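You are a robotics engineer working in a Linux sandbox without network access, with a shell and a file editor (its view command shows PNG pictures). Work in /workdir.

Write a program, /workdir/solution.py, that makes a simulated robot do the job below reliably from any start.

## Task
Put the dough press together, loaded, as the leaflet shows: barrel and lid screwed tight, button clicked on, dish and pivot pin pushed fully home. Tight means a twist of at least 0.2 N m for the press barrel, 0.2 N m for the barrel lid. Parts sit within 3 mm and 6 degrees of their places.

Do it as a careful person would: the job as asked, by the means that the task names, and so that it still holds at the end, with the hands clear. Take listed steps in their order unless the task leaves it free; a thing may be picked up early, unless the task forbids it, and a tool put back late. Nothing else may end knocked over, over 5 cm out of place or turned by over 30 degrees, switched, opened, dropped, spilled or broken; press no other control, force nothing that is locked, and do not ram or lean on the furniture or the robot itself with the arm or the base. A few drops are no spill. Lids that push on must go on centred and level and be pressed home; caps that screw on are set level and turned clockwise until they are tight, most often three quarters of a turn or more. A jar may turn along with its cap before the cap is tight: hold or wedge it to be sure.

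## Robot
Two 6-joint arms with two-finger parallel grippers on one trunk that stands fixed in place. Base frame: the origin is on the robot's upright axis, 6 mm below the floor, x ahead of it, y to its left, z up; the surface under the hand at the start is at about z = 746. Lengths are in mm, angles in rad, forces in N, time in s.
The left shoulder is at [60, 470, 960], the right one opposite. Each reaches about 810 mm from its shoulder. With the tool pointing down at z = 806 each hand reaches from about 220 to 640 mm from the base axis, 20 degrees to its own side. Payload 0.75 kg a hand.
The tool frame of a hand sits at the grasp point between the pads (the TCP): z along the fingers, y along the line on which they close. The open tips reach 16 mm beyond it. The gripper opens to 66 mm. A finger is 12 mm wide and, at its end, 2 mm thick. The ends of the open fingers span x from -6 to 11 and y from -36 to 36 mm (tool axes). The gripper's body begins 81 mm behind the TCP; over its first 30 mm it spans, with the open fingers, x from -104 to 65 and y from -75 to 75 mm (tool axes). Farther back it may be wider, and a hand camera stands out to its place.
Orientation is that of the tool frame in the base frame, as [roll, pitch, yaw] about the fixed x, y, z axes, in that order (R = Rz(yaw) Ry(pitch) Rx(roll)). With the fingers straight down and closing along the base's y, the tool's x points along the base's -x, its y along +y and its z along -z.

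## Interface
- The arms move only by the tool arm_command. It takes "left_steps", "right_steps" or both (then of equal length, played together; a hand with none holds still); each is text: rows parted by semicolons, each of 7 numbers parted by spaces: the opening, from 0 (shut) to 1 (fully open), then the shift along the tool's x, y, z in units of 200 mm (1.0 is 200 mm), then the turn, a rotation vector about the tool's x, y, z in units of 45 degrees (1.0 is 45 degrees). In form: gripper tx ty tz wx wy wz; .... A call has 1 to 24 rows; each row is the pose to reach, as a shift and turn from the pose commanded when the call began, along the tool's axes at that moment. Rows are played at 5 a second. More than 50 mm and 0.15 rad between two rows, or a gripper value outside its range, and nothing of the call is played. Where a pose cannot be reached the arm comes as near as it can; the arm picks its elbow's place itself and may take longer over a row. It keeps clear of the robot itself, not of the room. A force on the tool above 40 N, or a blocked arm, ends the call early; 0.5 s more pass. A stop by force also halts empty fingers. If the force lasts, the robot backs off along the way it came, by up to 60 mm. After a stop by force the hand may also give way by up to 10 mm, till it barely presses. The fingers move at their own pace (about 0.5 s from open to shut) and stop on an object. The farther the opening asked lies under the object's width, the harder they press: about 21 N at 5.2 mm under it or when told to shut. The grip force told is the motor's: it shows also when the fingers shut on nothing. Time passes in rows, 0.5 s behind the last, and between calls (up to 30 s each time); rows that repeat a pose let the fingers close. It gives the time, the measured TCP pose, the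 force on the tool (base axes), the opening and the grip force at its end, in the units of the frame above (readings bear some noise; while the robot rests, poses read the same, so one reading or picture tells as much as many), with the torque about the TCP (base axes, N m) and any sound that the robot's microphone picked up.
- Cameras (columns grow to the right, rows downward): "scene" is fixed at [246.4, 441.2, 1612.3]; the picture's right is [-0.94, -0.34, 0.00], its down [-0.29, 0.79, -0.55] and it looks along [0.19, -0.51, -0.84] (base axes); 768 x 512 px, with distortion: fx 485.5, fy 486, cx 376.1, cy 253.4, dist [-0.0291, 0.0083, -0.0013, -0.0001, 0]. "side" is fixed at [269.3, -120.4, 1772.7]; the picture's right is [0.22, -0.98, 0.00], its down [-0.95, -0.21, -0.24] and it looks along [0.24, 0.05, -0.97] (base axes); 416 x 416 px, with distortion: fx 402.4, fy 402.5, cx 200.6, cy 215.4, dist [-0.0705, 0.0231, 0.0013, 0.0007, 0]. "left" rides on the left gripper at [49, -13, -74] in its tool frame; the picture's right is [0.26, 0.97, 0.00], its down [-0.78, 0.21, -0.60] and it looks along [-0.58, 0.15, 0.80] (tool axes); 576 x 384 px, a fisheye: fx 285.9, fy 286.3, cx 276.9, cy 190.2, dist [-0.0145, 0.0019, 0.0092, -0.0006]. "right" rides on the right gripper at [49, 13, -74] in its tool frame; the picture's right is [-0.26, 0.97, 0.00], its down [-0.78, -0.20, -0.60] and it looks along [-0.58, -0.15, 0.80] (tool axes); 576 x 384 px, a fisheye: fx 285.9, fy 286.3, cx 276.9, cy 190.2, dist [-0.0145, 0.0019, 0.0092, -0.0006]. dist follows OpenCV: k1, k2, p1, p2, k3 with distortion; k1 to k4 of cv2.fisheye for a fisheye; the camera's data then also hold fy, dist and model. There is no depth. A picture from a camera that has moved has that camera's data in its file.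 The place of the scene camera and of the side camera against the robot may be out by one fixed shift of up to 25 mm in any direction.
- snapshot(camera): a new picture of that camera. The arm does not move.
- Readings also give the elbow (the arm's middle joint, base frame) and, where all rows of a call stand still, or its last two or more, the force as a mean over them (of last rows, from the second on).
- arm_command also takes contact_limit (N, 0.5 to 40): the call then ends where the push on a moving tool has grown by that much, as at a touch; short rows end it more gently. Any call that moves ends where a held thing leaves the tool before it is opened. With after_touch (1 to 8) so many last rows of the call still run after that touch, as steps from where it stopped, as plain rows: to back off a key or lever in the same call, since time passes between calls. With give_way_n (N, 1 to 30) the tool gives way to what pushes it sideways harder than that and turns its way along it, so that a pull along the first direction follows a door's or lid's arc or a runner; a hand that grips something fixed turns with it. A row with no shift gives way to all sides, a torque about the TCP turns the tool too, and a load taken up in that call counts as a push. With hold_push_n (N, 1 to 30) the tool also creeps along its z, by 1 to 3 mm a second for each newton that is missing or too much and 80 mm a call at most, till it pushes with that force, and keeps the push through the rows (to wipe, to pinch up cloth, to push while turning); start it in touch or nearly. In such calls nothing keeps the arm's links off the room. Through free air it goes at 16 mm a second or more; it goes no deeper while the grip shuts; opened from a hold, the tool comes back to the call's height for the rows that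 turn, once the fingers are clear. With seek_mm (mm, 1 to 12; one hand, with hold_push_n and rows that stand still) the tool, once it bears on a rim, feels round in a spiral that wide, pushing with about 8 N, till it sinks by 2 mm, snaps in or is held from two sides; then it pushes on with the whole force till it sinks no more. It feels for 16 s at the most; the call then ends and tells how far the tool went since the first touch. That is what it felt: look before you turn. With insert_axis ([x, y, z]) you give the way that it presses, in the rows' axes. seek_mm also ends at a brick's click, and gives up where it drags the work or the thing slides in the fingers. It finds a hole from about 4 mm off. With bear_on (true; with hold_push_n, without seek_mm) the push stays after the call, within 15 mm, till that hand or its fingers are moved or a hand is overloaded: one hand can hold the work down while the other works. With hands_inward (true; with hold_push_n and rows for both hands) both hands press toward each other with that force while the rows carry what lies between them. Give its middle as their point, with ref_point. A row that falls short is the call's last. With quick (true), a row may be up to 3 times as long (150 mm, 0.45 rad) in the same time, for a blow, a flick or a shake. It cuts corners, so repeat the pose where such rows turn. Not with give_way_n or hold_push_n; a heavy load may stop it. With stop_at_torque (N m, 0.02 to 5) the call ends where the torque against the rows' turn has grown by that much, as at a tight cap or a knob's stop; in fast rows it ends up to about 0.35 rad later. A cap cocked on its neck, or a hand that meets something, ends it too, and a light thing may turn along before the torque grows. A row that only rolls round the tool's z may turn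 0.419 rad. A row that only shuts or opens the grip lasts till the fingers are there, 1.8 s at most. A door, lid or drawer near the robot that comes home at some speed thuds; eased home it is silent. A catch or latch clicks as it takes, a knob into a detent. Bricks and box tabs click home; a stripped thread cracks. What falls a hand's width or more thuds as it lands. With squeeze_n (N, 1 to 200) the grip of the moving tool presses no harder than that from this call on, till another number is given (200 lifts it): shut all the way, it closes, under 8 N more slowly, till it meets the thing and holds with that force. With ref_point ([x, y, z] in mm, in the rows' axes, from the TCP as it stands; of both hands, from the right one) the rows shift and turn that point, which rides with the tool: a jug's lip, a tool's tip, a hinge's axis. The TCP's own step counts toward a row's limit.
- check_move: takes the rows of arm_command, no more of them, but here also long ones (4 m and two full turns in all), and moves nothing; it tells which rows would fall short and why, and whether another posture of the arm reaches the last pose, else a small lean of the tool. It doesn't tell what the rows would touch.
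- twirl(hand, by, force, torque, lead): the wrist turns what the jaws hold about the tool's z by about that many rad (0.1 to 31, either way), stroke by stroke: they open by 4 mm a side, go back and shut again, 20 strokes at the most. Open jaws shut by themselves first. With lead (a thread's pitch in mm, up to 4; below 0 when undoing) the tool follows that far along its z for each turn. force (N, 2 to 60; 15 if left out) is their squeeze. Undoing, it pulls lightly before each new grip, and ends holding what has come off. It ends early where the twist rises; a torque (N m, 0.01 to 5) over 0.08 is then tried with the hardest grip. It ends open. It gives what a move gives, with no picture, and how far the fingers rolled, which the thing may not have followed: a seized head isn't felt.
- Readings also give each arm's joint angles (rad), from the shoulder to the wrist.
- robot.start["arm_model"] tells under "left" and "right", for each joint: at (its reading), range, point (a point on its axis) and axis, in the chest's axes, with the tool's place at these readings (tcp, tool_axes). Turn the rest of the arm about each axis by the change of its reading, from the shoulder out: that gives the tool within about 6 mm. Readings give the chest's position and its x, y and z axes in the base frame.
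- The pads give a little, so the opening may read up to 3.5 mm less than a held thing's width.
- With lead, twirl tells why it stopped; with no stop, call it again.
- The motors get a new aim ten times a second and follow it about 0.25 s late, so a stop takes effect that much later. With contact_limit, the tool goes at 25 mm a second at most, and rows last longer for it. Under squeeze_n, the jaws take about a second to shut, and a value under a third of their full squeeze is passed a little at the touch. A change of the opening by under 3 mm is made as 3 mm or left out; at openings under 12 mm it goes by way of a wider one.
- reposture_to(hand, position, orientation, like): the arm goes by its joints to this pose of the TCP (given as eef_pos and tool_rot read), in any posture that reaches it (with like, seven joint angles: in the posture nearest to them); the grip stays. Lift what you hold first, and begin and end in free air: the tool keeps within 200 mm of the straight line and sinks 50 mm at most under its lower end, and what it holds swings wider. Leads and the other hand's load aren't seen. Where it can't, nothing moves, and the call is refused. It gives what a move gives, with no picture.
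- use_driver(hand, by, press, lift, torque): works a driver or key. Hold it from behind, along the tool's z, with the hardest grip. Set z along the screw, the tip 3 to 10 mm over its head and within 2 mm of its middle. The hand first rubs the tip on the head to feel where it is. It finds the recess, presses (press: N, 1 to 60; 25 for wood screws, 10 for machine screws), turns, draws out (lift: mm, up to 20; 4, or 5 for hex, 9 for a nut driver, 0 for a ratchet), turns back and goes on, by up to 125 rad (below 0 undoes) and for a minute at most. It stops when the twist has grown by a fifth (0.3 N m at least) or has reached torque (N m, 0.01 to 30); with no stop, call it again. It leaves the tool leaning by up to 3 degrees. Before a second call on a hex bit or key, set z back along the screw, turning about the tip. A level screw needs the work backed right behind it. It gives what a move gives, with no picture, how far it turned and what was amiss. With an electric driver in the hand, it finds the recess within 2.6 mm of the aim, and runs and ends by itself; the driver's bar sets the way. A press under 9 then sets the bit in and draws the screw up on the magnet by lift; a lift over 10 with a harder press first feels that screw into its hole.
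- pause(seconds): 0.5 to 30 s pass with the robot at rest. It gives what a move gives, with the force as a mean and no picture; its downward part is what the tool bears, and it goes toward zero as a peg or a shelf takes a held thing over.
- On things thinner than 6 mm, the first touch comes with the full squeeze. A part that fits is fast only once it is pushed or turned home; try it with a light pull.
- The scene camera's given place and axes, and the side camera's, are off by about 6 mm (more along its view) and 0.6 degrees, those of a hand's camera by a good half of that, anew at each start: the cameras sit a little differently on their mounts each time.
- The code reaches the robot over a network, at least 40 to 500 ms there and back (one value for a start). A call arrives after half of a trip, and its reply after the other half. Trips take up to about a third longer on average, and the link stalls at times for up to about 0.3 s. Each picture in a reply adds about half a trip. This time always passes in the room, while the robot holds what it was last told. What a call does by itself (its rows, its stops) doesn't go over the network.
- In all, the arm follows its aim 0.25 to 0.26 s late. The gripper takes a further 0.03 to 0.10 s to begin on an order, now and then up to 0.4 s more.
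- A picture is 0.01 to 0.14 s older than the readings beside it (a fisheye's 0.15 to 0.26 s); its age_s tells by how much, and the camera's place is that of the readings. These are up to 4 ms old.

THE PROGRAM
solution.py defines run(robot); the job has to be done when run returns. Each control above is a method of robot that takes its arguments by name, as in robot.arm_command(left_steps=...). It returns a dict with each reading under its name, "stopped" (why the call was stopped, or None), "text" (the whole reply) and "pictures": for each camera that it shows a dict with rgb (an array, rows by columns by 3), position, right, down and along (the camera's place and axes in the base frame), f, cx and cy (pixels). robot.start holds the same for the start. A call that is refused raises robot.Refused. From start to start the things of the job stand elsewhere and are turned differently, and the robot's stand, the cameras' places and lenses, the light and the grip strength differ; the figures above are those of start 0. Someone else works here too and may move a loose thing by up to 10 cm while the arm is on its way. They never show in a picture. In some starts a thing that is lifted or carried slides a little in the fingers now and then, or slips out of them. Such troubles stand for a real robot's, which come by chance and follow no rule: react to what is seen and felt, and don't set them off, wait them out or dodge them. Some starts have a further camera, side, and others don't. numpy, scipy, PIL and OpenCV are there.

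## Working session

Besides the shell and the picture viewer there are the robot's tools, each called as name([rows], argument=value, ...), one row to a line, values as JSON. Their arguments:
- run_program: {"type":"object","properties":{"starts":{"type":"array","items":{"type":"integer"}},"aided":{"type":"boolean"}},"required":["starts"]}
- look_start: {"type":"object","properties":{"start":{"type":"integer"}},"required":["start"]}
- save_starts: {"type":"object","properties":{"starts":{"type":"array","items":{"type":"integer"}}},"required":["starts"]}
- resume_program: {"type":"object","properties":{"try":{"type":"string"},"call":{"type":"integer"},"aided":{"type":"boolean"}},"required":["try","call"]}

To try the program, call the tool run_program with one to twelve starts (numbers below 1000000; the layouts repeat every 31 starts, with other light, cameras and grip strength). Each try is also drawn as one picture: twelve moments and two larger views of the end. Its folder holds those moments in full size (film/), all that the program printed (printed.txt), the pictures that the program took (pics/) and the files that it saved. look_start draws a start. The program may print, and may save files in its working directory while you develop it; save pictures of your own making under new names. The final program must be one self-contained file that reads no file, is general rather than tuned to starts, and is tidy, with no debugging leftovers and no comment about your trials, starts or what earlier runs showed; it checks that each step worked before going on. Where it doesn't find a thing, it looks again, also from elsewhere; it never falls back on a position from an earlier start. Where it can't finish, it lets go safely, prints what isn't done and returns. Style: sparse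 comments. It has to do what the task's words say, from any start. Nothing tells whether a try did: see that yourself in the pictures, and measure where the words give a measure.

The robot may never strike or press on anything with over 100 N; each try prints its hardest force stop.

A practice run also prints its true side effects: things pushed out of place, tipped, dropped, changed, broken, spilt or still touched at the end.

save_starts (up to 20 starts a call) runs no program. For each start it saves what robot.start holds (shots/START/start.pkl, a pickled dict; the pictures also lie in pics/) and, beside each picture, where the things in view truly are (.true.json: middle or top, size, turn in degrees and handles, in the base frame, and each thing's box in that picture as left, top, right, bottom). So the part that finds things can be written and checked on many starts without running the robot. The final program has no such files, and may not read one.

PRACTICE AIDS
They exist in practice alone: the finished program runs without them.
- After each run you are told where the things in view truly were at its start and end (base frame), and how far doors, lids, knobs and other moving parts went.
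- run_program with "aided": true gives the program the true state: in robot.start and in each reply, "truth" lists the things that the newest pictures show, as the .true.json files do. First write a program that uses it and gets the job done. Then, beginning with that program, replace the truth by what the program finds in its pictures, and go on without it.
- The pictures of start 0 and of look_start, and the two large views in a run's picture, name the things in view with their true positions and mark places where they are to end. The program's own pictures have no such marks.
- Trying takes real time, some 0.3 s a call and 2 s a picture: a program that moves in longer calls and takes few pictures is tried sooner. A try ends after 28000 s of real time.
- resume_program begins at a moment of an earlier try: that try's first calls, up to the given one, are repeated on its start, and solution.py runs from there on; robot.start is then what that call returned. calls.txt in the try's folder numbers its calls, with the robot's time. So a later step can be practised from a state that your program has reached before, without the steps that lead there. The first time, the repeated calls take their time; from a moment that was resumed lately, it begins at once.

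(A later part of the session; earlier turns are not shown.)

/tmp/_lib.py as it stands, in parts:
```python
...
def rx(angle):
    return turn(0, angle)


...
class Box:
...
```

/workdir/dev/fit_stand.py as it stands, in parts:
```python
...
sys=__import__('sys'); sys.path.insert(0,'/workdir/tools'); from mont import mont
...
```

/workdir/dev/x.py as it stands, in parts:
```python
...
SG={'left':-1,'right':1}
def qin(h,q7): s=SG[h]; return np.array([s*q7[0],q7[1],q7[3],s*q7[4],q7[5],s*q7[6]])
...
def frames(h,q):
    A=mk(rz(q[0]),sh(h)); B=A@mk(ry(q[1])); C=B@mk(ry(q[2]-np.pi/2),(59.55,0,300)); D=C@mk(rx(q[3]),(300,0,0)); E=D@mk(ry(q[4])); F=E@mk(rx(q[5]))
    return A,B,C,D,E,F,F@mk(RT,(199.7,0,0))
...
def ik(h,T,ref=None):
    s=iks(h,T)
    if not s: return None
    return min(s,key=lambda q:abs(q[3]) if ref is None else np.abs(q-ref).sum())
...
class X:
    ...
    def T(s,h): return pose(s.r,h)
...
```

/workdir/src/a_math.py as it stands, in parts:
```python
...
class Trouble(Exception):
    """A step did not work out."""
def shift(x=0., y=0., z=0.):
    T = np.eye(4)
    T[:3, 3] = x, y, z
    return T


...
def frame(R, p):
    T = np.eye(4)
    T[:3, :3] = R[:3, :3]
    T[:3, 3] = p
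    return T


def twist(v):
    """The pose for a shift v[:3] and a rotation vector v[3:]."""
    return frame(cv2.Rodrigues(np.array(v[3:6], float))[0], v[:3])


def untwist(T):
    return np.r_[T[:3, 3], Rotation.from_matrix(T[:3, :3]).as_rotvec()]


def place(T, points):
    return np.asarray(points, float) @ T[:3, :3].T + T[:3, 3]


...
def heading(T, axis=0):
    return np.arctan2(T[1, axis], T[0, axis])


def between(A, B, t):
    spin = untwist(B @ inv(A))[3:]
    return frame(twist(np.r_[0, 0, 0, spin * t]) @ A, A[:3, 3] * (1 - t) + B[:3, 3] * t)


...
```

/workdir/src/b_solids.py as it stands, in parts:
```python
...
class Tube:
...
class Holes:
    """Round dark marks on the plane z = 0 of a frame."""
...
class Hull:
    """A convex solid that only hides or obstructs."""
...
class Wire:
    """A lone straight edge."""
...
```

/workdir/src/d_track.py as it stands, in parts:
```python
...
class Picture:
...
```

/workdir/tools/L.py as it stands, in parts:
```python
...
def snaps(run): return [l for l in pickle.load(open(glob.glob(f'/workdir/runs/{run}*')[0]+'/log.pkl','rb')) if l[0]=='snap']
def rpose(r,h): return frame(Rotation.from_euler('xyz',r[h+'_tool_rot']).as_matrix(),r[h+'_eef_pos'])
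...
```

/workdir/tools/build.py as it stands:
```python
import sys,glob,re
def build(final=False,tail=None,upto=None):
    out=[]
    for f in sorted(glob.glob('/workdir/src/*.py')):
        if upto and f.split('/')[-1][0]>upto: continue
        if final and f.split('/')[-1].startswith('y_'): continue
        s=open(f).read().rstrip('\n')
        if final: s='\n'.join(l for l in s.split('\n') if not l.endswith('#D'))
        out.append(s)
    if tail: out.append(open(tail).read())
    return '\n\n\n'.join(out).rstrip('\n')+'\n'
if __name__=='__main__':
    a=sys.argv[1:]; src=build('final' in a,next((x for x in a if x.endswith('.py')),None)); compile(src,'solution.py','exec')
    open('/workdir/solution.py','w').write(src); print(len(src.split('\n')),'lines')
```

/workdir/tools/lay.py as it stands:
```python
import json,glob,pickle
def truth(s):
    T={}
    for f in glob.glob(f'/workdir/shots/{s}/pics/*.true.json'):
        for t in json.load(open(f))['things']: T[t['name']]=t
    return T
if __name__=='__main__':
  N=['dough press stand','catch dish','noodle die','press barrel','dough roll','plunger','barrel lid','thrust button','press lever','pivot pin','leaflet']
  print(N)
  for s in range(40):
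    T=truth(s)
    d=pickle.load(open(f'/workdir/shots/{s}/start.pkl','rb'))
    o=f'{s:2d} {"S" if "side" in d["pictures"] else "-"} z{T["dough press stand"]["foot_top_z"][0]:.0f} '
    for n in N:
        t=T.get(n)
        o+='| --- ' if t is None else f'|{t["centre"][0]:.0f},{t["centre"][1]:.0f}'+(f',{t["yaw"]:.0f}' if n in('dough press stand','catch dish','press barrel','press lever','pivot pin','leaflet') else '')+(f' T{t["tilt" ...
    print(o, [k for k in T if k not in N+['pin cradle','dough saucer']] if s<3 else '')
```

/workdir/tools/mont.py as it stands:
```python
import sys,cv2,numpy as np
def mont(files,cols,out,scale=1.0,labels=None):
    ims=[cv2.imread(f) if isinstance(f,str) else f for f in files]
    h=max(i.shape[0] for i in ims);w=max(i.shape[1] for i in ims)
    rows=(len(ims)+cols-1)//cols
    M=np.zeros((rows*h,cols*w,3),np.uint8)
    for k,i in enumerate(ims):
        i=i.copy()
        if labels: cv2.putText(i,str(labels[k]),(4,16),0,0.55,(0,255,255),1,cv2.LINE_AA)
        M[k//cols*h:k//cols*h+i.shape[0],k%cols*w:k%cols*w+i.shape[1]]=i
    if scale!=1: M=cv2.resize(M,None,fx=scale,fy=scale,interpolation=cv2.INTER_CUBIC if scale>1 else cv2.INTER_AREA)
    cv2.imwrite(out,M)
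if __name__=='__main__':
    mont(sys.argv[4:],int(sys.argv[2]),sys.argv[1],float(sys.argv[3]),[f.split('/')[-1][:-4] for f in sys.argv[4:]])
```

```bash
cd /workdir; cat > /tmp/fr.py <<'E'
import sys,pickle,glob; sys.path.insert(0,'/workdir/dev')
from x import *
def grav(h,q):
    F=frames(h,q); m=[(F[1]@[30,0,150,1],.8),(F[2]@[150,0,0,1],.9),(F[3]@[0,0,0,1],.3),(F[5]@[80,0,0,1],.8)]
    ax=[F[0][:3,2],F[1][:3,1],F[2][:3,1],F[3][:3,0],F[4][:3,1],F[5][:3,0]]; first=[0,0,1,3,3,3]
    return np.array([sum(np.cross(c[:3]-F[j][:3,3],[0,0,-9.8e-3*w])@ax[j] for c,w in m[first[j]:]) for j in range(6)])
def jac(h,q):
    F=frames(h,q); ax=[F[0][:3,2],F[1][:3,1],F[2][:3,1],F[3][:3,0],F[4][:3,1],F[5][:3,0]]
    return np.array([np.r_[np.cross(a,F[-1][:3,3]-f[:3,3])/1000,a] for a,f in zip(ax,F)]).T
for run in ('003','004','005','006','007'):
    f=glob.glob(f'/workdir/runs/{run}*/log.pkl')
    if not f: continue
    L=[l for l in pickle.load(open(f[0],'rb')) if l[0]=='move']
    for h in SG:
        D=[];last=None
        for l in L:
            if l[1]!=h: continue
            r=l[3]; q=qin(h,r[h+'_joint angles']); c=ik(h,l[2],q)
            if c is None: continue
            if last is not None: D.append((c-q,q-last,grav(h,q),jac(h,q).T@np.r_[r[h+'_contact_force'],r[h+'_moment']]))
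            last=q
        if len(D)<10: continue
        e,d,g,t=(np.array(a) for a in zip(*D))
        print(run,h,len(D))
        for j in range(6):
            m=(abs(d[:,j])>.008)&(abs(e[:,j])<.08); s=np.sign(d[m,j]); A=np.c_[s,g[m,j],s*abs(g[m,j])]
            if j in(0,5): A=A[:,:1]
            c=np.linalg.lstsq(A,e[m,j]*1e3,rcond=None)[0]; res=e[m,j]*1e3-A@c
            B=np.c_[e[:,j],g[:,j],np.ones(len(e))]; k=np.linalg.lstsq(B,t[:,j],rcond=None)[0]
            print('  j',j+1,m.sum(),'lag',c,'res %.1f'%res.std(),'g range %.1f %.1f'%(g[:,j].min(),g[:,j].max()),'| tau=',k,'res %.2f'%(t[:,j]-B@k).std())
E
python3 /tmp/fr.py; python3 -c "
import pickle;d=pickle.load(open('/workdir/shots/0/start.pkl','rb'));print(d['text'][:1500]);print(d.keys())"
```

```text
004 left 16
  j 1 13 lag [4.79] res 6.3 g range 0.0 0.0 | tau= [-13.29   0.    -0.06] res 0.35
  j 2 15 lag [-4.15 -0.71  2.4 ] res 8.6 g range 3.6 10.5 | tau= [-38.53   0.07  -0.32] res 0.92
  j 3 16 lag [19.61 -1.22 -2.9 ] res 6.3 g range 2.5 4.7 | tau= [-100.04    0.36   -1.51] res 1.46
  j 4 13 lag [13.55 19.22  4.06] res 6.4 g range -0.2 0.2 | tau= [ 8.26  0.57 -0.07] res 0.17
  j 5 15 lag [  7.7   -7.19 -13.08] res 4.0 g range -0.1 0.1 | tau= [-65.17   5.09  -0.04] res 0.87
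  j 6 15 lag [10.78] res 6.9 g range -0.0 0.0 | tau= [1.1  0.   0.01] res 0.04
004 right 30
  j 1 22 lag [1.66] res 4.4 g range 0.0 0.0 | tau= [ 9.78  0.   -0.1 ] res 0.49
  j 2 27 lag [ 4.04 -1.12  1.37] res 7.4 g range 3.6 11.0 | tau= [-41.1    0.22  -1.34] res 0.90
  j 3 28 lag [-5.06  0.04  3.02] res 9.3 g range 2.4 4.7 | tau= [-100.95    0.27   -0.4 ] res 1.97
  j 4 24 lag [ -6.73 -40.52  56.12] res 6.3 g range -0.2 0.2 | tau= [-2.59  1.03  0.07] res 0.16
  j 5 28 lag [  6.35 -11.44  10.23] res 8.8 g range -0.1 0.2 | tau= [-53.9    8.66  -0.02] res 1.17
  j 6 27 lag [4.83] res 7.7 g range -0.0 0.0 | tau= [ 1.27  0.   -0.01] res 0.02
005 left 30
  j 1 30 lag [1.41] res 4.6 g range 0.0 0.0 | tau= [10.33  0.    0.09] res 0.44
  j 2 30 lag [ 5.47 -0.4   0.96] res 4.7 g range 2.6 9.9 | tau= [-12.78   0.24  -1.11] res 0.68
  j 3 30 lag [ 3.25 -0.32  0.47] res 5.2 g range 3.9 4.8 | tau= [-199.55   -2.13    9.73] res 1.86
  j 4 29 lag [ 5.32 72.05 42.3 ] res 12.5 g range -0.3 0.3 | tau= [ 0.65  0.83 -0.04] res 0.16
  j 5 30 lag [ 3.74  4.42 15.14] res 4.3 g range -0.1 0.4 | tau= [-80.55  -5.37   0.93] res 1.25
  j 6 30 lag [5.96] res 13.4 g range -0.0 0.0 | tau= [0.39 0.   0.01] res 0.02
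005 right 28
  j 1 28 lag [2.19] res 2.9 g range 0.0 0.0 | tau= [ 2.24  0.   -0.07] res 0.45
  j 2 28 lag [15.34 -0.33 -0.15] res 4.5 g range 3.1 10.1 | tau= [-17.12   0.31  -1.65] res 0.58
  j 3 28 lag [-56.57   0.08  14.26] res 6.3 g range 4.0 4.8 | tau= [-160.14   -1.09    5.46] res 1.67
  j 4 28 lag [ 6.23 67.91 40.85] res 11.8 g range -0.3 0.3 | tau= [-1.72  1.1   0.02] res 0.15
  j 5 28 lag [ 2.48 -7.15  7.5 ] res 5.4 g range -0.0 0.4 | tau= [-45.05  -5.8    1.05] res 1.54
  j 6 28 lag [6.76] res 12.8 g range -0.0 0.0 | tau= [ 0.12  0.   -0.01] res 0.02
006 left 13
  j 1 2 lag [-0.23] res 1.8 g range 0.0 0.0 | tau= [-191.32    0.     -0.07] res 0.23
  j 2 7 lag [43.02 -0.54 -4.22] res 22.3 g range 8.3 9.9 | tau= [-171.73    3.9   -35.11] res 2.37
  j 3 12 lag [237.6   -0.35 -50.42] res 8.1 g range 4.4 4.5 | tau= [-328.63    8.53  -36.43] res 1.69
  j 4 1 lag [0. 0. 0.] res 0.0 g range -0.0 0.0 | tau= [-2899.84  4547.3      0.16] res 0.18
  j 5 11 lag [ -1.31 -63.24  94.2 ] res 5.6 g range -0.0 0.0 | tau= [-64.02 -45.19   0.4 ] res 1.56
  j 6 3 lag [11.27] res 20.9 g range -0.0 0.0 | tau= [-11.24   0.     0.01] res 0.06
007 right 81
  j 1 45 lag [2.45] res 2.8 g range 0.0 0.0 | tau= [-44.14   0.     0.16] res 0.35
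  j 2 31 lag [ 8.2  -1.22  1.56] res 8.4 g range 4.2 11.9 | tau= [13.67 -0.04  0.74] res 0.57
  j 3 43 lag [34.23  0.8  -6.04] res 11.0 g range 2.8 4.8 | tau= [-138.23    0.59   -1.42] res 1.45
  j 4 50 lag [  3.15 -47.55 -21.55] res 6.3 g range -0.1 0.2 | tau= [-5.91 -0.79 -0.13] res 0.16
  j 5 55 lag [  4.49 -21.48   2.78] res 6.1 g range -0.1 0.5 | tau= [76.5   1.5   0.52] res 1.07
  j 6 59 lag [2.2] res 9.2 g range -0.0 0.0 | tau= [-1.06 -0.   -0.  ] res 0.05
t: 0.0
left_eef_pos: [289.0, 25.8, 1043.8]
left_tool_rot: [3.127, -0.007, 3.141]
left_contact_force: [-0.5, -0.3, -1.2]
left_moment: [0.04, 0.04, -0.01]
left_gripper_width: 65.9
left_finger_force: 0.1
left_joint angles: [1.094, 0.557, 0.0, 0.81, 0.0, 1.791, 1.094]
left_elbow: [155.8, 284.2, 1183.0]
right_eef_pos: [295.0, -195.8, 1100.1]
right_tool_rot: [-3.135, -0.005, -3.141]
right_contact_force: [0.0, -0.5, -0.2]
right_moment: [0.0, -0.04, 0.01]
right_gripper_width: 65.9
right_finger_force: 0.0
right_joint angles: [0.862, 0.021, 0.0, 1.412, 0.0, 1.717, 0.86]
right_elbow: [103.0, -420.1, 1259.0]
chest position: [0.0, -0.1, 959.9]
chest axes: [[1.0, 0.0, 0.0], [0.0, 1.0, 0.0], [0.0, 0.0, 1.0]]
dict_keys(['stopped', 'text', 't', 'left_eef_pos', 'left_tool_rot', 'left_contact_force', 'left_moment', 'left_gripper_width', 'left_finger_force', 'left_joint angles', 'left_elbow', 'right_eef_pos', 'right_tool_rot', 'right_contact_force', 'right_moment', 'right_gripper_width', 'right_finger_force', 'right_joint angles', 'right_elbow', 'chest position', 'chest axes', 'pictures', 'arm_model'])
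```

```bash
cd /workdir; python3 - <<'E'
import sys; sys.path.insert(0,'tools')
from L import *
l=snaps('005')[3]; print(l[3].keys()); print(l[3]['text'][:600]); print({k:v for k,v in l[3]['pictures'][l[1]].items() if k!='rgb'})
for s in (1,3,10,16): print(truth(s)['leaflet'])
for k,v in truth(1).items(): print(v)
E
sed -n 1,40p dev/fit_stand.py
```

```text
dict_keys(['stopped', 'text', 'taken', 'truth', 'pictures'])
taken
{'position': array([ 240.2,  175.8, 1020.1]), 'right': array([ 0.65,  0.75, -0.11]), 'down': array([ 0.43, -0.24,  0.87]), 'along': array([ 0.63, -0.61, -0.48]), 'f': 285.9, 'cx': 276.9, 'cy': 190.2, 'fy': 286.3, 'dist': array([-0.01,  0.  ,  0.01, -0.  ]), 'model': 'fisheye', 'age_s': 0.186}
{'name': 'leaflet', 'centre': [726.0, 107.0, 867.0], 'size': [420.0, 193.0, 265.0], 'yaw': -83.0, 'tilt': 0, 'foot_top_z': [734.0, 999.0], 'box': [49, 218, 329, 422]}
{'name': 'leaflet', 'centre': [785.0, 196.0, 881.0], 'size': [420.0, 193.0, 265.0], 'yaw': -93.0, 'tilt': 0, 'foot_top_z': [748.0, 1014.0], 'box': [22, 193, 298, 409]}
{'name': 'leaflet', 'centre': [762.0, 77.0, 881.0], 'size': [420.0, 193.0, 265.0], 'yaw': -94.0, 'tilt': 0, 'foot_top_z': [748.0, 1014.0], 'box': [47, 215, 332, 417]}
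{'name': 'leaflet', 'centre': [678.0, -50.0, 864.0], 'size': [420.0, 193.0, 265.0], 'yaw': -93.0, 'tilt': 0, 'foot_top_z': [732.0, 997.0], 'box': [46, 198, 277, 416]}
{'name': 'dough press stand', 'centre': [454.0, 145.0, 837.0], 'size': [165.0, 140.0, 206.0], 'yaw': -36.0, 'tilt': 0, 'foot_top_z': [734.0, 940.0], 'box': [191, 80, 341, 304]}
{'name': 'catch dish', 'centre': [336.0, 417.0, 743.0], 'size': [56.0, 115.0, 17.0], 'yaw': 70.0, 'tilt': 0, 'foot_top_z': [734.0, 751.0], 'box': [425, 101, 499, 182]}
{'name': 'noodle die', 'centre': [281.0, 46.0, 741.0], 'size': [49.0, 49.0, 14.0], 'yaw': 34.0, 'tilt': 0, 'foot_top_z': [734.0, 749.0], 'box': [204, -14, 250, 29]}
{'name': 'dough roll', 'centre': [475.0, 403.0, 759.0], 'size': [44.0, 43.0, 40.0], 'yaw': -81.0, 'tilt': 0, 'foot_top_z': [739.0, 779.0], 'box': [404, 217, 421, 237]}
{'name': 'plunger', 'centre': [328.0, -47.0, 763.0], 'size': [49.0, 49.0, 57.0], 'yaw': -103.0, 'tilt': 0, 'foot_top_z': [734.0, 791.0], 'box': [122, 7, 171, 53]}
{'name': 'press lever', 'centre': [507.0, -109.0, 745.0], 'size': [191.0, 28.0, 28.0], 'yaw': -78.0, 'tilt': 2, 'foot_top_z': [728.0, 763.0]}
{'name': 'pivot pin', 'centre': [433.0, -94.0, 748.0], 'size': [20.0, 20.0, 51.0], 'yaw': -84.0, 'tilt': 90, 'foot_top_z': [736.0, 760.0], 'box': [95, 80, 116, 120]}
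{'name': 'press barrel', 'centre': [238.0, 292.0, 763.0], 'size': [58.0, 58.0, 76.0], 'yaw': -14.0, 'tilt': 90, 'foot_top_z': [734.0, 792.0], 'box': [391, 1, 484, 96]}
{'name': 'barrel lid', 'centre': [265.0, -144.0, 744.0], 'size': [58.0, 58.0, 19.0], 'yaw': -89.0, 'tilt': 0, 'foot_top_z': [734.0, 753.0], 'box': [63, -55, 126, 9]}
{'name': 'thrust button', 'centre': [606.0, -121.0, 742.0], 'size': [29.0, 29.0, 16.0], 'yaw': 138.0, 'tilt': 0, 'foot_top_z': [734.0, 751.0]}
{'name': 'pin cradle', 'centre': [431.0, -95.0, 742.0], 'size': [50.0, 60.0, 16.0], 'yaw': -83.0, 'tilt': 0, 'foot_top_z': [734.0, 750.0], 'box': [89, 69, 131, 120]}
{'name': 'dough saucer', 'centre': [475.0, 403.0, 741.0], 'size': [90.0, 90.0, 13.0], 'yaw': -81.0, 'tilt': 0, 'foot_top_z': [734.0, 747.0]}
{'name': 'blue tiffin tin', 'centre': [542.0, -358.0, 755.0], 'size': [103.0, 138.0, 42.0], 'yaw': 6.0, 'tilt': 0, 'foot_top_z': [734.0, 776.0], 'box': [-26, 99, 23, 140]}
{'name': 'leaflet', 'centre': [726.0, 107.0, 867.0], 'size': [420.0, 193.0, 265.0], 'yaw': -83.0, 'tilt': 0, 'foot_top_z': [734.0, 999.0], 'box': [49, 218, 329, 422]}
from edge0 import *
sys=__import__('sys'); sys.path.insert(0,'/workdir/tools'); from mont import mont
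def make(a):
    g=type('P',(),a); cy=g.cy
    return [Box('red',(-g.bx,g.bx),(-g.by,g.by),(0,g.bz),g.bev),
     Box('red',(g.c0,g.c1),(cy-g.cw,cy+g.cw),(g.bz,g.cz),g.bev2),
     Box('red',(g.f0,g.f1),(cy-g.fo,cy-g.fi),(g.cz,g.top)),Box('red',(g.f0,g.f1),(cy+g.fi,cy+g.fo),(g.cz,g.top)),
     Box('red',(g.w0,g.w1),(cy-g.fi,cy+g.fi),(g.cz,g.wz)),
     Box('red',(g.rx+30,g.c0),(cy-g.aw,cy+g.aw),(g.a0,g.a1)),
     Tube('red',g.cr,(g.k0,g.k1),g.kb,tr(g.rx,cy)),Tube('steel',g.nr,(g.k1,g.nz),g.nb,tr(g.rx,cy)),
     Box('red',(g.rx-g.ro,g.rx-g.ri),(g.r0,g.s1),(g.bz,g.rz)),Box('red',(g.rx+g.ri,g.rx+g.ro),(g.r0,g.s1),(g.bz,g.rz)),Box('red',(g.rx-g.ri,g.rx+g.ri),(g.s0,g.s1),(g.bz,g.sz)),
     Hole(g.hr,mk(rx(np.pi/2),(g.hx,cy-g.fo,g.hz))),Hole(g.hr,mk(rx(-np.pi/2),(g.hx,cy+g.fo,g.hz)))]
par=dict(bx=82.5,by=70,bz=8,bev=1,bev2=1,cy=0,c0=39,c1=69,cw=14,cz=172,f0=40,f1=71,fo=14,fi=8,top=206,w0=62,w1=70,wz=203,rx=-22,aw=13,a0=47,a1=57,cr=34,k0=47,k1=57,kb=21,nr=26,nz=65,nb=22,ro=34,ri=30,r0=-64,s1=46,s0=42,rz=14,sz=14,hr=3.5,hx=53,hz=193)
if __name__=='__main__':
    L=snaps('005_start9')[2:]; S=mk(rz(rad(172)),(381,22,748)); views=[]
    for l in L:
        p=l[3]['pictures'][l[1]]; p['mask']=fingermask(p); T=inv(campose(p))@S
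        T,sc,Sm=track(make(par),T,p,plan=((30,20),(25,14),(20,10),(12,5),(6,2.5),(4,1.5)))
        views.append(dict(p=p,T=T,l=l,sc=sc))
    print([round(v['sc'],2) for v in views])
    good=[v for i,v in enumerate(views) if v['sc']>.2 and i not in(9,10,11,23,24,25)]
    free=[k for k in par if k not in('bx','bev','bev2')]
    bundle(make,par,good,free,6,6,2.5); bundle(make,par,good,free,8,4,1.2); bundle(make,par,good,free,8,3,.8)
    ims=[]
    for i in(5,16,13,26,12,1):
        v=views[i]; T,sc,Sm=track(make(par),v['T'],v['p'],plan=((3,.8),)); ims.append(draw(v['p'],Sm,3))
    mont(ims,3,'/workdir/v/m.png',.95)
    pickle.dump((par,[(v['T'],v['sc']) for v in views]),open('/workdir/dev/stand0.pkl','wb'))
```

View /workdir/runs/007_start16/pics/008_right.png

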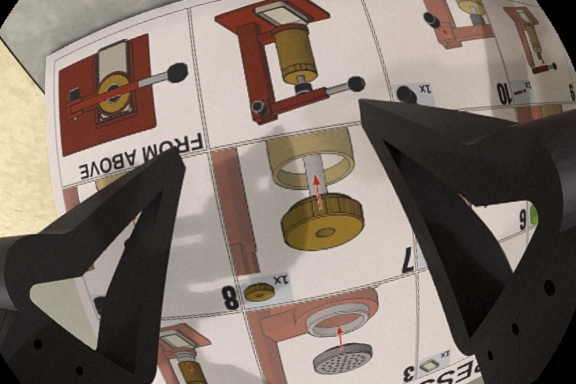

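```bash
cd /workdir; cat > src/c_shapes.py <<'E'
# ---------------------------------------------------------------- the press and the hand
# The stand's origin lies on the table under the ring, with the column towards +x.

PIVOT = shift(72.3, 0, 189.8)
STAND = [Box('red', (-60, 105), (-75, 65), (0, 9.3), 1), Box('red', (56.8, 89.8), (-12.95, 12.95), (9.3, 171.7), 1),
         Box('red', (58.5, 90.1), (7, 13.4), (171.7, 202.1)), Box('red', (58.5, 90.1), (-7, -13.4), (171.7, 202.1)),
         Box('red', (81, 91.3), (-7, 7), (171.7, 200.5)), Box('red', (30, 56.8), (-10.9, 10.9), (41, 57.3)),
         Tube('red', 32, (46.6, 57.5), 20), Tube('steel', 24.35, (57.5, 65.4), 19.75),
         Box('red', (-34, -31), (-71, 42), (9.3, 12.8)), Box('red', (31, 34), (-71, 42), (9.3, 12.8)),
         Box('red', (-31, 31), (36.8, 42.3), (9.3, 17.8)),
         Holes(3.7, PIVOT @ shift(y=-13.4) @ rx(np.pi / 2)), Holes(3.7, PIVOT @ shift(y=13.4) @ rx(-np.pi / 2))]

# Cross-sections of a finger in the tool frame: z, x from, x to, y from, y to (y beyond its pad).
FINGER = np.array([(16, -1.1, 8.3, 0, 2.5), (-25, -15.7, 17, 3.8, 19.7), (-54, -27, 27, 7, 28), (-81, -27, 27, 7, 30)])
FINGER_EDGES = [((-1.8, .06, 14), (-23.9, 6.1, -48), (-1, 0, 0)), ((.8, -.13, 16), (6.4, -.13, 16), (0, 0, 1)),
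                ((7.51, 4.67, -28), (10.04, 6.13, -41.5), (-1, 0, 0)), ((11.6, 6.47, -44.3), (17.9, 7.4, -51.1), (-1, 0, 0)),
                ((4, 7.52, -55.44), (16, 7.52, -55.44), (0, 0, 1)), ((9.17, 3.74, 13), (16.92, 19.66, -25), (1, 1, 0))]
PALM = [((-25, 30), (-75, 75), (-105, -81)), ((-110, -25), (-25, 25), (-145, -81)),
        ((30, 65), (-28, 28), (-100, -70)), ((-33, 33), (-30, 30), (-220, -105))]
OPEN = 66.


def finger_sections(opening, side, heights):
    x0, x1, y0, y1 = (np.interp(-np.array(heights), -FINGER[:, 0], FINGER[:, i]) for i in range(1, 5))
    return np.concatenate([np.c_[x, side * (y + opening / 2), heights] for x in (x0, (x0 + x1) / 2, x1) for y in (y0, y1)])


def finger_edges(opening):
    return [Wire('dark', *((np.array(ends) + [0, opening / 2, 0]) * [1, side, 1]), np.array(away) * [1, side, 1])
            for *ends, away in FINGER_EDGES for side in (-1, 1)]


def finger_solids(opening):
    return [Hull(finger_sections(opening, side, (16, -25, -54, -68))) for side in (-1, 1)]


def box_points(ends, pitch=17):
    grid = np.array(list(itertools.product(*(np.linspace(a, b, 2 + int((b - a) / pitch)) for a, b in ends))))
    return grid[((grid == grid.min(0)) | (grid == grid.max(0))).any(1)]


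PALM_POINTS = np.concatenate([box_points(ends) for ends in PALM])


def finger_points(opening):
    return np.concatenate([finger_sections(opening, side, (16, 8, 0, -10, -22, -36, -52, -66)) for side in (-1, 1)])
E
python3 - <<'E'
import sys; sys.path.insert(0,'/workdir/tools')
from L import *
np.set_printoptions(precision=6)
l=snaps('005')[3]; print({k:v for k,v in l[3]['pictures'][l[1]].items() if k!='rgb'})
print(len(PALM_POINTS),len(finger_points(30)))
for l in snaps('005')[2:8]:
    p=Picture(l[3]['pictures'][l[1]]); print(l[1],untwist(inv(rpose(l[4],l[1]))@p.pose))
d=pickle.load(open('/workdir/shots/9/start.pkl','rb')); print(untwist(inv(rpose(d,'left'))@Picture(d['pictures']['left']).pose)); print(d['arm_model']['left'])
E
```

```text
{'position': array([ 240.2,  175.8, 1020.1]), 'right': array([ 0.6491,  0.7524, -0.1121]), 'down': array([ 0.4328, -0.2441,  0.8678]), 'along': array([ 0.6255, -0.6119, -0.4841]), 'f': 285.9, 'cx': 276.9, 'cy': 190.2, 'fy': 286.3, 'dist': array([-0.0145,  0.0019,  0.0092, -0.0006]), 'model': 'fisheye', 'age_s': 0.186}
436 96
left [ 47.710817 -12.147101 -74.580801  -0.542586  -0.419374   1.264526]
left [ 47.547613 -11.953124 -74.402132  -0.543248  -0.4194     1.26396 ]
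left [ 47.637334 -12.244512 -74.450966  -0.543499  -0.417925   1.262998]
left [ 47.40164  -12.154798 -74.776704  -0.544187  -0.418137   1.264232]
left [ 47.79956  -12.152273 -74.602777  -0.545211  -0.41939    1.263629]
left [ 47.555532 -12.194569 -74.335751  -0.54369   -0.419555   1.265567]
[ 47.552804 -12.184622 -74.696425  -0.542625  -0.418716   1.264306]
{'at': [1.04598, 0.21974, 0.0, 1.2069, 0.00052, 1.72683, 1.04371], 'range': [[-3.05433, 3.05433], [-1.81514, 1.22173], [0.0, 0.0], [0.03491, 3.10669], [-3.05433, 3.05433], [-1.8326, 2.19911], [-3.05433, 3.05433]], 'point': [[60.0, 470.0, -48.0], [60.0, 470.0, 0.0], [60.0, 470.0, 0.0], [121.9, 363.1, 279.8], [221.1, 191.8, 308.5], [270.6, 106.2, 322.9], [270.0, 107.2, 218.2]], 'axis': [[0.0, 0.0, -1.0], [0.8654, 0.5011, 0.0], [0.0, 0.0, 0.0], [0.8654, 0.5011, 0.0], [-0.4959, 0.8564, -0.1436], [0.8655, 0.501, -0.0006], [0.0065, -0.0101, 0.9999]], 'slides': [False, False, False, False, False, False, False], 'tcp': [269.4, 108.2, 123.2], 'tool_axes': [[-1.0, 0.0015, 0.0057], [0.0016, 0.9999, 0.0101], [-0.0057, 0.0101, -0.9999]]}
```

```bash
cd /workdir; cat > src/e_arm.py <<'E'
# ---------------------------------------------------------------- one arm

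LOWEST = np.array([-3, -1.75, .36, -3, -1.78, -3])
HIGHEST = np.array([3, 1.19, 3, 3, 2.14, 3])
FLANGE = shift(199.7) @ ry(np.pi / 2)
# Rough masses along the arm: the link that carries each, its place there, its weight in N.
WEIGHTS = ((1, (30, 0, 150), 8), (2, (150, 0, 0), 9), (3, (0, 0, 0), 3), (5, (75, 0, 8), 8))


def aimed(point, azimuth, tilt, roll=0.):
    """A tool pose that points down, then leans by tilt to point along the azimuth."""
    return frame(rz(azimuth) @ ry(np.pi - tilt) @ rz(roll), point)


class Arm:
    """Joint vectors are in the motors' terms; poses are true ones, as far as calibrated."""

    def __init__(self, robot, side):
        self.robot, self.side, self.sign = robot, side, 1 if side == 'right' else -1
        self.shoulder = np.array([60, -470. * self.sign, 960])
        self.errors = np.zeros(16)
        self.opening, self.held = OPEN, None
        self.take(robot.start)
        self.order, self.sense = self.q, np.zeros(6)
        self.friction = Friction()
        picture = Picture(robot.start['pictures'][side])
        self.mount = inv(self.links(self.q)[-1]) @ picture.pose

    def links(self, q):
        chain = [frame(rz(q[0]), self.shoulder)]
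        for step in (ry(q[1]), frame(ry(q[2] - np.pi / 2), (59.55, 0, 300)), frame(rx(q[3]), (300, 0, 0)),
                     ry(q[4]), rx(q[5]), FLANGE):
            chain.append(chain[-1] @ step)
        return chain

    def loads(self, q):
        """Gravity's torque on each joint in N m."""
        chain = np.array(self.links(q))
        axes = chain[range(6), :3, (2, 1, 1, 0, 1, 0)]
        torque = np.zeros(6)
        for link, spot, weight in WEIGHTS:
            arm = place(chain[link], spot) - chain[:link + 1, :3, 3]
            torque[:link + 1] += weight / 1000 * (arm[:, 0] * axes[:link + 1, 1] - arm[:, 1] * axes[:link + 1, 0])
        return torque

    def bend(self, q, errors):
        return .01 * (errors[:6] + np.r_[0, errors[6:10], 0] * self.loads(q))

    def tool(self, q=None, errors=None):
        q, errors = self.q if q is None else q, self.errors if errors is None else errors
        return self.links(q + self.bend(q, errors))[-1] @ twist(errors[10:] * TWIST_UNITS)

    def camera(self, q=None):
        return self.tool(q) @ self.mount

    def inverse(self, pose, near=None):
        """Joint angles for a pose of the ideal arm, elbow up; None beyond its reach."""
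        wrist = pose[:3, 3] - 199.7 * pose[:3, 2] - self.shoulder
        upper, offset = np.hypot(59.55, 300), np.arctan2(59.55, 300)
        cosine = (wrist @ wrist - upper ** 2 - 300 ** 2) / (600 * upper)
        if abs(cosine) > 1:
            return None
        elbow, waist = np.arccos(cosine), np.arctan2(wrist[1], wrist[0])
        pitch = np.arctan2(norm(wrist[:2]), wrist[2]) - np.arctan2(300 * np.sin(elbow), upper + 300 * cosine) - offset
        M = (rz(waist) @ ry(pitch + elbow + offset - np.pi / 2)).T @ pose @ ry(-np.pi / 2)
        both = [np.array([waist, pitch, elbow + offset, np.arctan2(s * M[1, 0], -s * M[2, 0]),
                          s * np.arccos(np.clip(M[0, 0], -1, 1)), np.arctan2(s * M[0, 1], s * M[0, 2])]) for s in (1, -1)]
        return both[0] if near is None else min(both, key=lambda q: abs(q - near).sum())

    def solve(self, pose):
        """Joint angles that bring the true tool to the pose; None where that cannot be."""
        q = self.inverse(pose @ inv(twist(self.errors[10:] * TWIST_UNITS)))
        if q is None:
            return None
        q = q - self.bend(q - .01 * self.errors[:6], self.errors)
        return q if ((q > LOWEST) & (q < HIGHEST)).all() and q[4] > .2 else None

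    def bearing(self, point):
        return np.arctan2(point[1] - self.shoulder[1], point[0] - self.shoulder[0])

    def take(self, reply):
        def reading(name):
            return np.array(reply[f'{self.side}_{name}'], float)

        q = np.delete(reading('joint angles'), 2) * [self.sign, 1, 1, self.sign, 1, self.sign]
        finer = self.inverse(frame(Rotation.from_euler('xyz', reading('tool_rot')).as_matrix(), reading('eef_pos')), q)
        self.q = finer if finer is not None and abs(finer - q).max() < .003 else q
        self.width, self.force, self.moment = float(reading('gripper_width')), reading('contact_force'), reading('moment')
        self.reply = reply  #D

    def restart(self, q):
        """Goes to the joint angles by an absolute order, on which the relative rows then build."""
        pose = self.links(q)[-1]
        like = np.insert(q * [self.sign, 1, 1, self.sign, 1, self.sign], 2, 0)
        self.take(self.robot.reposture_to(hand=self.side, position=pose[:3, 3].tolist(), like=like.tolist(),
                                          orientation=Rotation.from_matrix(pose[:3, :3]).as_euler('xyz').tolist()))
        self.order, self.sense = q, np.zeros(6)

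    def send(self, orders, **options):
        """Plays joint orders as rows, adding rows in between where they lie too far apart."""
        rows, last = [], self.order
        for order in orders:
            for count in itertools.count(1):
                poses = [self.links(q)[-1] for q in np.linspace(last, order, count + 1)]
                steps = np.array([untwist(inv(a) @ b) for a, b in zip(poses, poses[1:])])
                if norm(steps[:, :3], axis=1).max() < 47 and norm(steps[:, 3:], axis=1).max() < .145:
                    break
            rows += zip(np.linspace(last, order, count + 1)[1:], poses[1:])
            last = order
        for first in range(0, len(rows), 24):
            part, origin = rows[first:first + 24], inv(self.links(self.order)[-1])
            table = [np.r_[self.opening / OPEN, untwist(origin @ pose) / np.repeat([200, np.pi / 4], 3)] for _, pose in part]
            text = ';'.join(' '.join(f'{value:.6f}' for value in row) for row in table)
            before = self.q  #D
            reply = self.robot.arm_command(**{self.side + '_steps': text}, **options)
            self.take(reply)
            self.order = part[-1][0]
            LOG.append(('move', self.side, before, np.array([o for o, _ in part]), self.q, {k: v for k, v in reply.items() if k != 'pictures'}))  #D
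            if reply['stopped']:
                self.order = self.q
                raise Trouble(f'the {self.side} arm stopped: {reply["stopped"]}')

    def follow(self, path, rest=0):
        """Runs through joint vectors, leading each joint by what its friction holds it back."""
        orders, last = [], self.q
        for q in path:
            moves = abs(q - last) > .001
            self.sense = np.where(moves, np.sign(q - last), self.sense)
            last = np.where(moves, q, last)
            orders.append(q + self.friction.lag(self.loads(q), self.sense))
        self.send(orders + orders[-1:] * rest)

    def line(self, start, end, pace=8):
        """Joint vectors along a straight line, pace mm apart; None where it leaves the reach."""
        length = max(norm(end[:3, 3] - start[:3, 3]), 100 * norm(untwist(inv(start) @ end)[3:]))
        path = [self.solve(between(start, end, t)) for t in np.linspace(0, 1, 2 + int(length / pace))[1:]]
        return None if any(q is None for q in path) or abs(np.diff(path, axis=0)).max(initial=0) > 1 else path


class Friction:
    def __init__(self):
        self.model = np.array([(3.5, 0, 0), (6, 1.5, -.8), (5, 1.5, 0), (6, 0, 0), (6, 5, -5), (4, 0, 0)]) / 1000

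    def lag(self, loads, sense):
        return (self.model * np.c_[sense, sense * abs(loads), loads]).sum(1)
E
cat > src/f_calibration.py <<'E'
# ---------------------------------------------------------------- calibration

def find_mount(arm, picture):
    """Places the hand camera against the fingers, whose edges show in its picture."""
    fit = Fit(picture, finger_edges(arm.width), inv(arm.mount), (3, 3, 3, 1, 1, 1), stages=((45, 30), (30, 15)) + WIDE, step=2)
    if fit.score > .6:
        arm.mount = inv(fit.pose)
    return fit.score > .6


class Calibration:
    """A Kalman filter over both arms' errors and the stand's x, y, z and heading."""

    def __init__(self, arms, stand):
        one_arm = np.r_[2, 2, 2, 5, 5, 5, .1, .2, 1.5, 1.5, 1.5, 1, 1.5, .4, .4, .4]
        self.arms, self.state = arms, np.r_[np.zeros(32), stand[:3, 3], 100 * heading(stand)]
        self.covariance = np.diag(np.r_[one_arm, one_arm, 25, 25, 15, 10] ** 2)

    def stand(self, state=None):
        x, y, z, yaw = (self.state if state is None else state)[32:]
        return shift(x, y, z) @ rz(yaw / 100)

    def disturb(self, spread, turn, motion=np.eye(4)):
        moved = motion @ self.stand()
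        self.state[[32, 33, 35]] = moved[0, 3], moved[1, 3], 100 * heading(moved)
        self.covariance[[32, 33, 35], [32, 33, 35]] += spread ** 2, spread ** 2, (100 * turn) ** 2

    def update(self, arm, fit):
        """Takes in the stand's pose as the arm's camera sees it now, unless that is far too unlikely."""
        own = np.arange(16) + 16 * self.arms.index(arm)
        used, seen = np.r_[own, 32:36], inv(fit.pose)
        eye = shift(*seen[:3, 3])

        def miss(state):
            return untwist(seen @ inv(arm.tool(errors=state[own]) @ arm.mount) @ self.stand(state)) / TWIST_UNITS

        carry = np.array([untwist(eye @ twist(d * TWIST_UNITS * .01) @ inv(eye)) * 100 / TWIST_UNITS for d in np.eye(6)]).T
        noise = 6 * inv(fit.info + np.eye(6) * 1e-4) + carry @ np.diag([.6, .6, .6, .15, .15, .15]) ** 2 @ carry.T
        state = self.state
        for _ in range(3):
            here, slope = miss(state), np.zeros((6, 36))
            for i in used:
                slope[:, i] = (miss(state + np.eye(36)[i] * .01) - here) * 100
            weight = inv(slope @ self.covariance @ slope.T + noise)
            surprise = slope @ (state - self.state) - here
            gain = self.covariance @ slope.T @ weight
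            state = self.state + gain @ surprise
        self.surprise = surprise @ weight @ surprise  #D
        if surprise @ weight @ surprise > 150:
            return False
        self.state, self.covariance = state, (np.eye(36) - gain @ slope) @ self.covariance
        for i, each in enumerate(self.arms):
            each.errors = state[16 * i:16 * i + 16]
        return True
E
cat > src/y_debug.py <<'E'
import pickle, time
LOG = []
np.set_printoptions(precision=2, suppress=True, linewidth=170)


def save_log():
    pickle.dump(LOG, open('log.pkl', 'wb'))
E
cat > dev/t_parts.py <<'E'
def lookat(arm,target,az,tilt,dist,off=18,roll=0):
    R=aimed((0,0,0),rad(az),rad(tilt),rad(roll)); d=(R@arm.mount)[:3,:3]@np.array([0,-np.sin(rad(off)),np.cos(rad(off))])
    return frame(R,np.array(target)-d*dist-R[:3,:3]@arm.mount[:3,3])
def run(robot):
    TR={t['name']:t for t in robot.start['truth']}
    arms=[Arm(robot,s) for s in('left','right')]
    for a in arms:
        print(find_mount(a,Picture(robot.start['pictures'][a.side])))
    def snap(c,tag,a=None):
        r=robot.snapshot(camera=c); TR.update({t['name']:t for t in r.get('truth',[])})
        LOG.append(('snap',c,tag,r,a and a.q,a and a.width,a and a.mount)); return Picture(r['pictures'][c])
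    park={a:a.solve(aimed((300,-a.sign*420,1080),0,0)) for a in arms}
    for a in arms: a.restart(park[a]); print('park',(a.q-a.order)*1000)
    snap('scene','s'); 
    if 'side' in robot.start['pictures']: snap('side','s')
    t=TR['dough press stand']; z0=t['foot_top_z'][0]; S=shift(*t['centre'][:2],z0)@rz(rad(t['yaw']))@shift(-22.5,5)
    cal=Calibration(arms,S)
    def clear(a,q,m=15):
        T=a.tool(q); ch=a.links(q); P=np.r_[place(T,PALM_POINTS),place(T,finger_points(66))]; F=np.linspace(ch[2][:3,3],ch[3][:3,3],10)
        g=lambda P:min(s.gap(place(inv(cal.stand()),P)).min() for s in STAND)
        return g(P)>m and g(F)>35+m and P[:,2].min()>z0+85 and P[:,0].max()<690
    def go(a,q):
        def up(q):
            T=a.tool(q); az=a.bearing(T[:3,3]); return a.solve(aimed(a.shoulder+[430*np.cos(az),430*np.sin(az),z0+290-960],az,rad(25)))
        for via in([],[up(q)],[up(a.q)],[up(a.q),up(q)]):
            W=[a.q]+via+[q]
            if all(clear(a,x,8) for u,v in zip(W,W[1:]) for x in np.linspace(u,v,12)[1:]):
                a.send(W[1:-1]+[q-np.clip((q-W[-2])*.15,-.04,.04)]); a.follow(np.linspace(a.q,q,4)[1:],1); return True
        return False
    for a in arms:
        n=0; c=place(cal.stand(),(25,0,70)); az0=deg(a.bearing(c))
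        for daz,tilt,dist,roll in((0,45,300,0),(35,45,270,0),(-35,45,270,0),(0,15,330,50),(0,20,330,-50),(0,65,250,0),(20,60,260,-40),(-20,60,260,40)):
            q=a.solve(lookat(a,c,az0+daz,tilt,dist,15,roll))
            if q is None or not clear(a,q) or not go(a,q): print('skip'); continue
            p=snap(a.side,'stand',a); B=[(finger_solids(a.width),inv(a.mount))]
            f=Fit(p,STAND,inv(a.camera())@cal.stand(),(20,20,20,5,5,5),B,stages=((40,25),(30,18),(25,14))+WIDE if n<2 else WIDE)
            ok=f.score>.3 and cal.update(a,f); n+=ok
            print(a.side,'score %.2f'%f.score,ok,getattr(cal,'surprise',0),a.errors,cal.state[32:])
        for name,t in list(TR.items()):
            if name not in('catch dish','noodle die','dough roll','plunger','press barrel','barrel lid','thrust button','press lever','pivot pin'): continue
            if (t['centre'][1]>20)!=(a.sign<0): continue
            c=np.array(t['centre']); az0=deg(a.bearing(c)); big=name in('press lever','catch dish','press barrel','dough roll')
            for daz,tilt in((0,5),(50,40),(-50,40),(0,55),(0,25)):
                if tilt==25 and not big: continue
                for dist in (160,185,210,240,270):
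                    q=a.solve(lookat(a,c,az0+daz,tilt,dist,17))
                    if q is not None and clear(a,q): break
                else: print('skip',name); continue
                if go(a,q): snap(a.side,name,a); LOG.append(('cam',a.camera()))
        go(a,park[a])
    LOG.append(('end',cal.state,TR)); save_log()
E
python3 tools/build.py dev/t_parts.py
```

```text
746 lines
```

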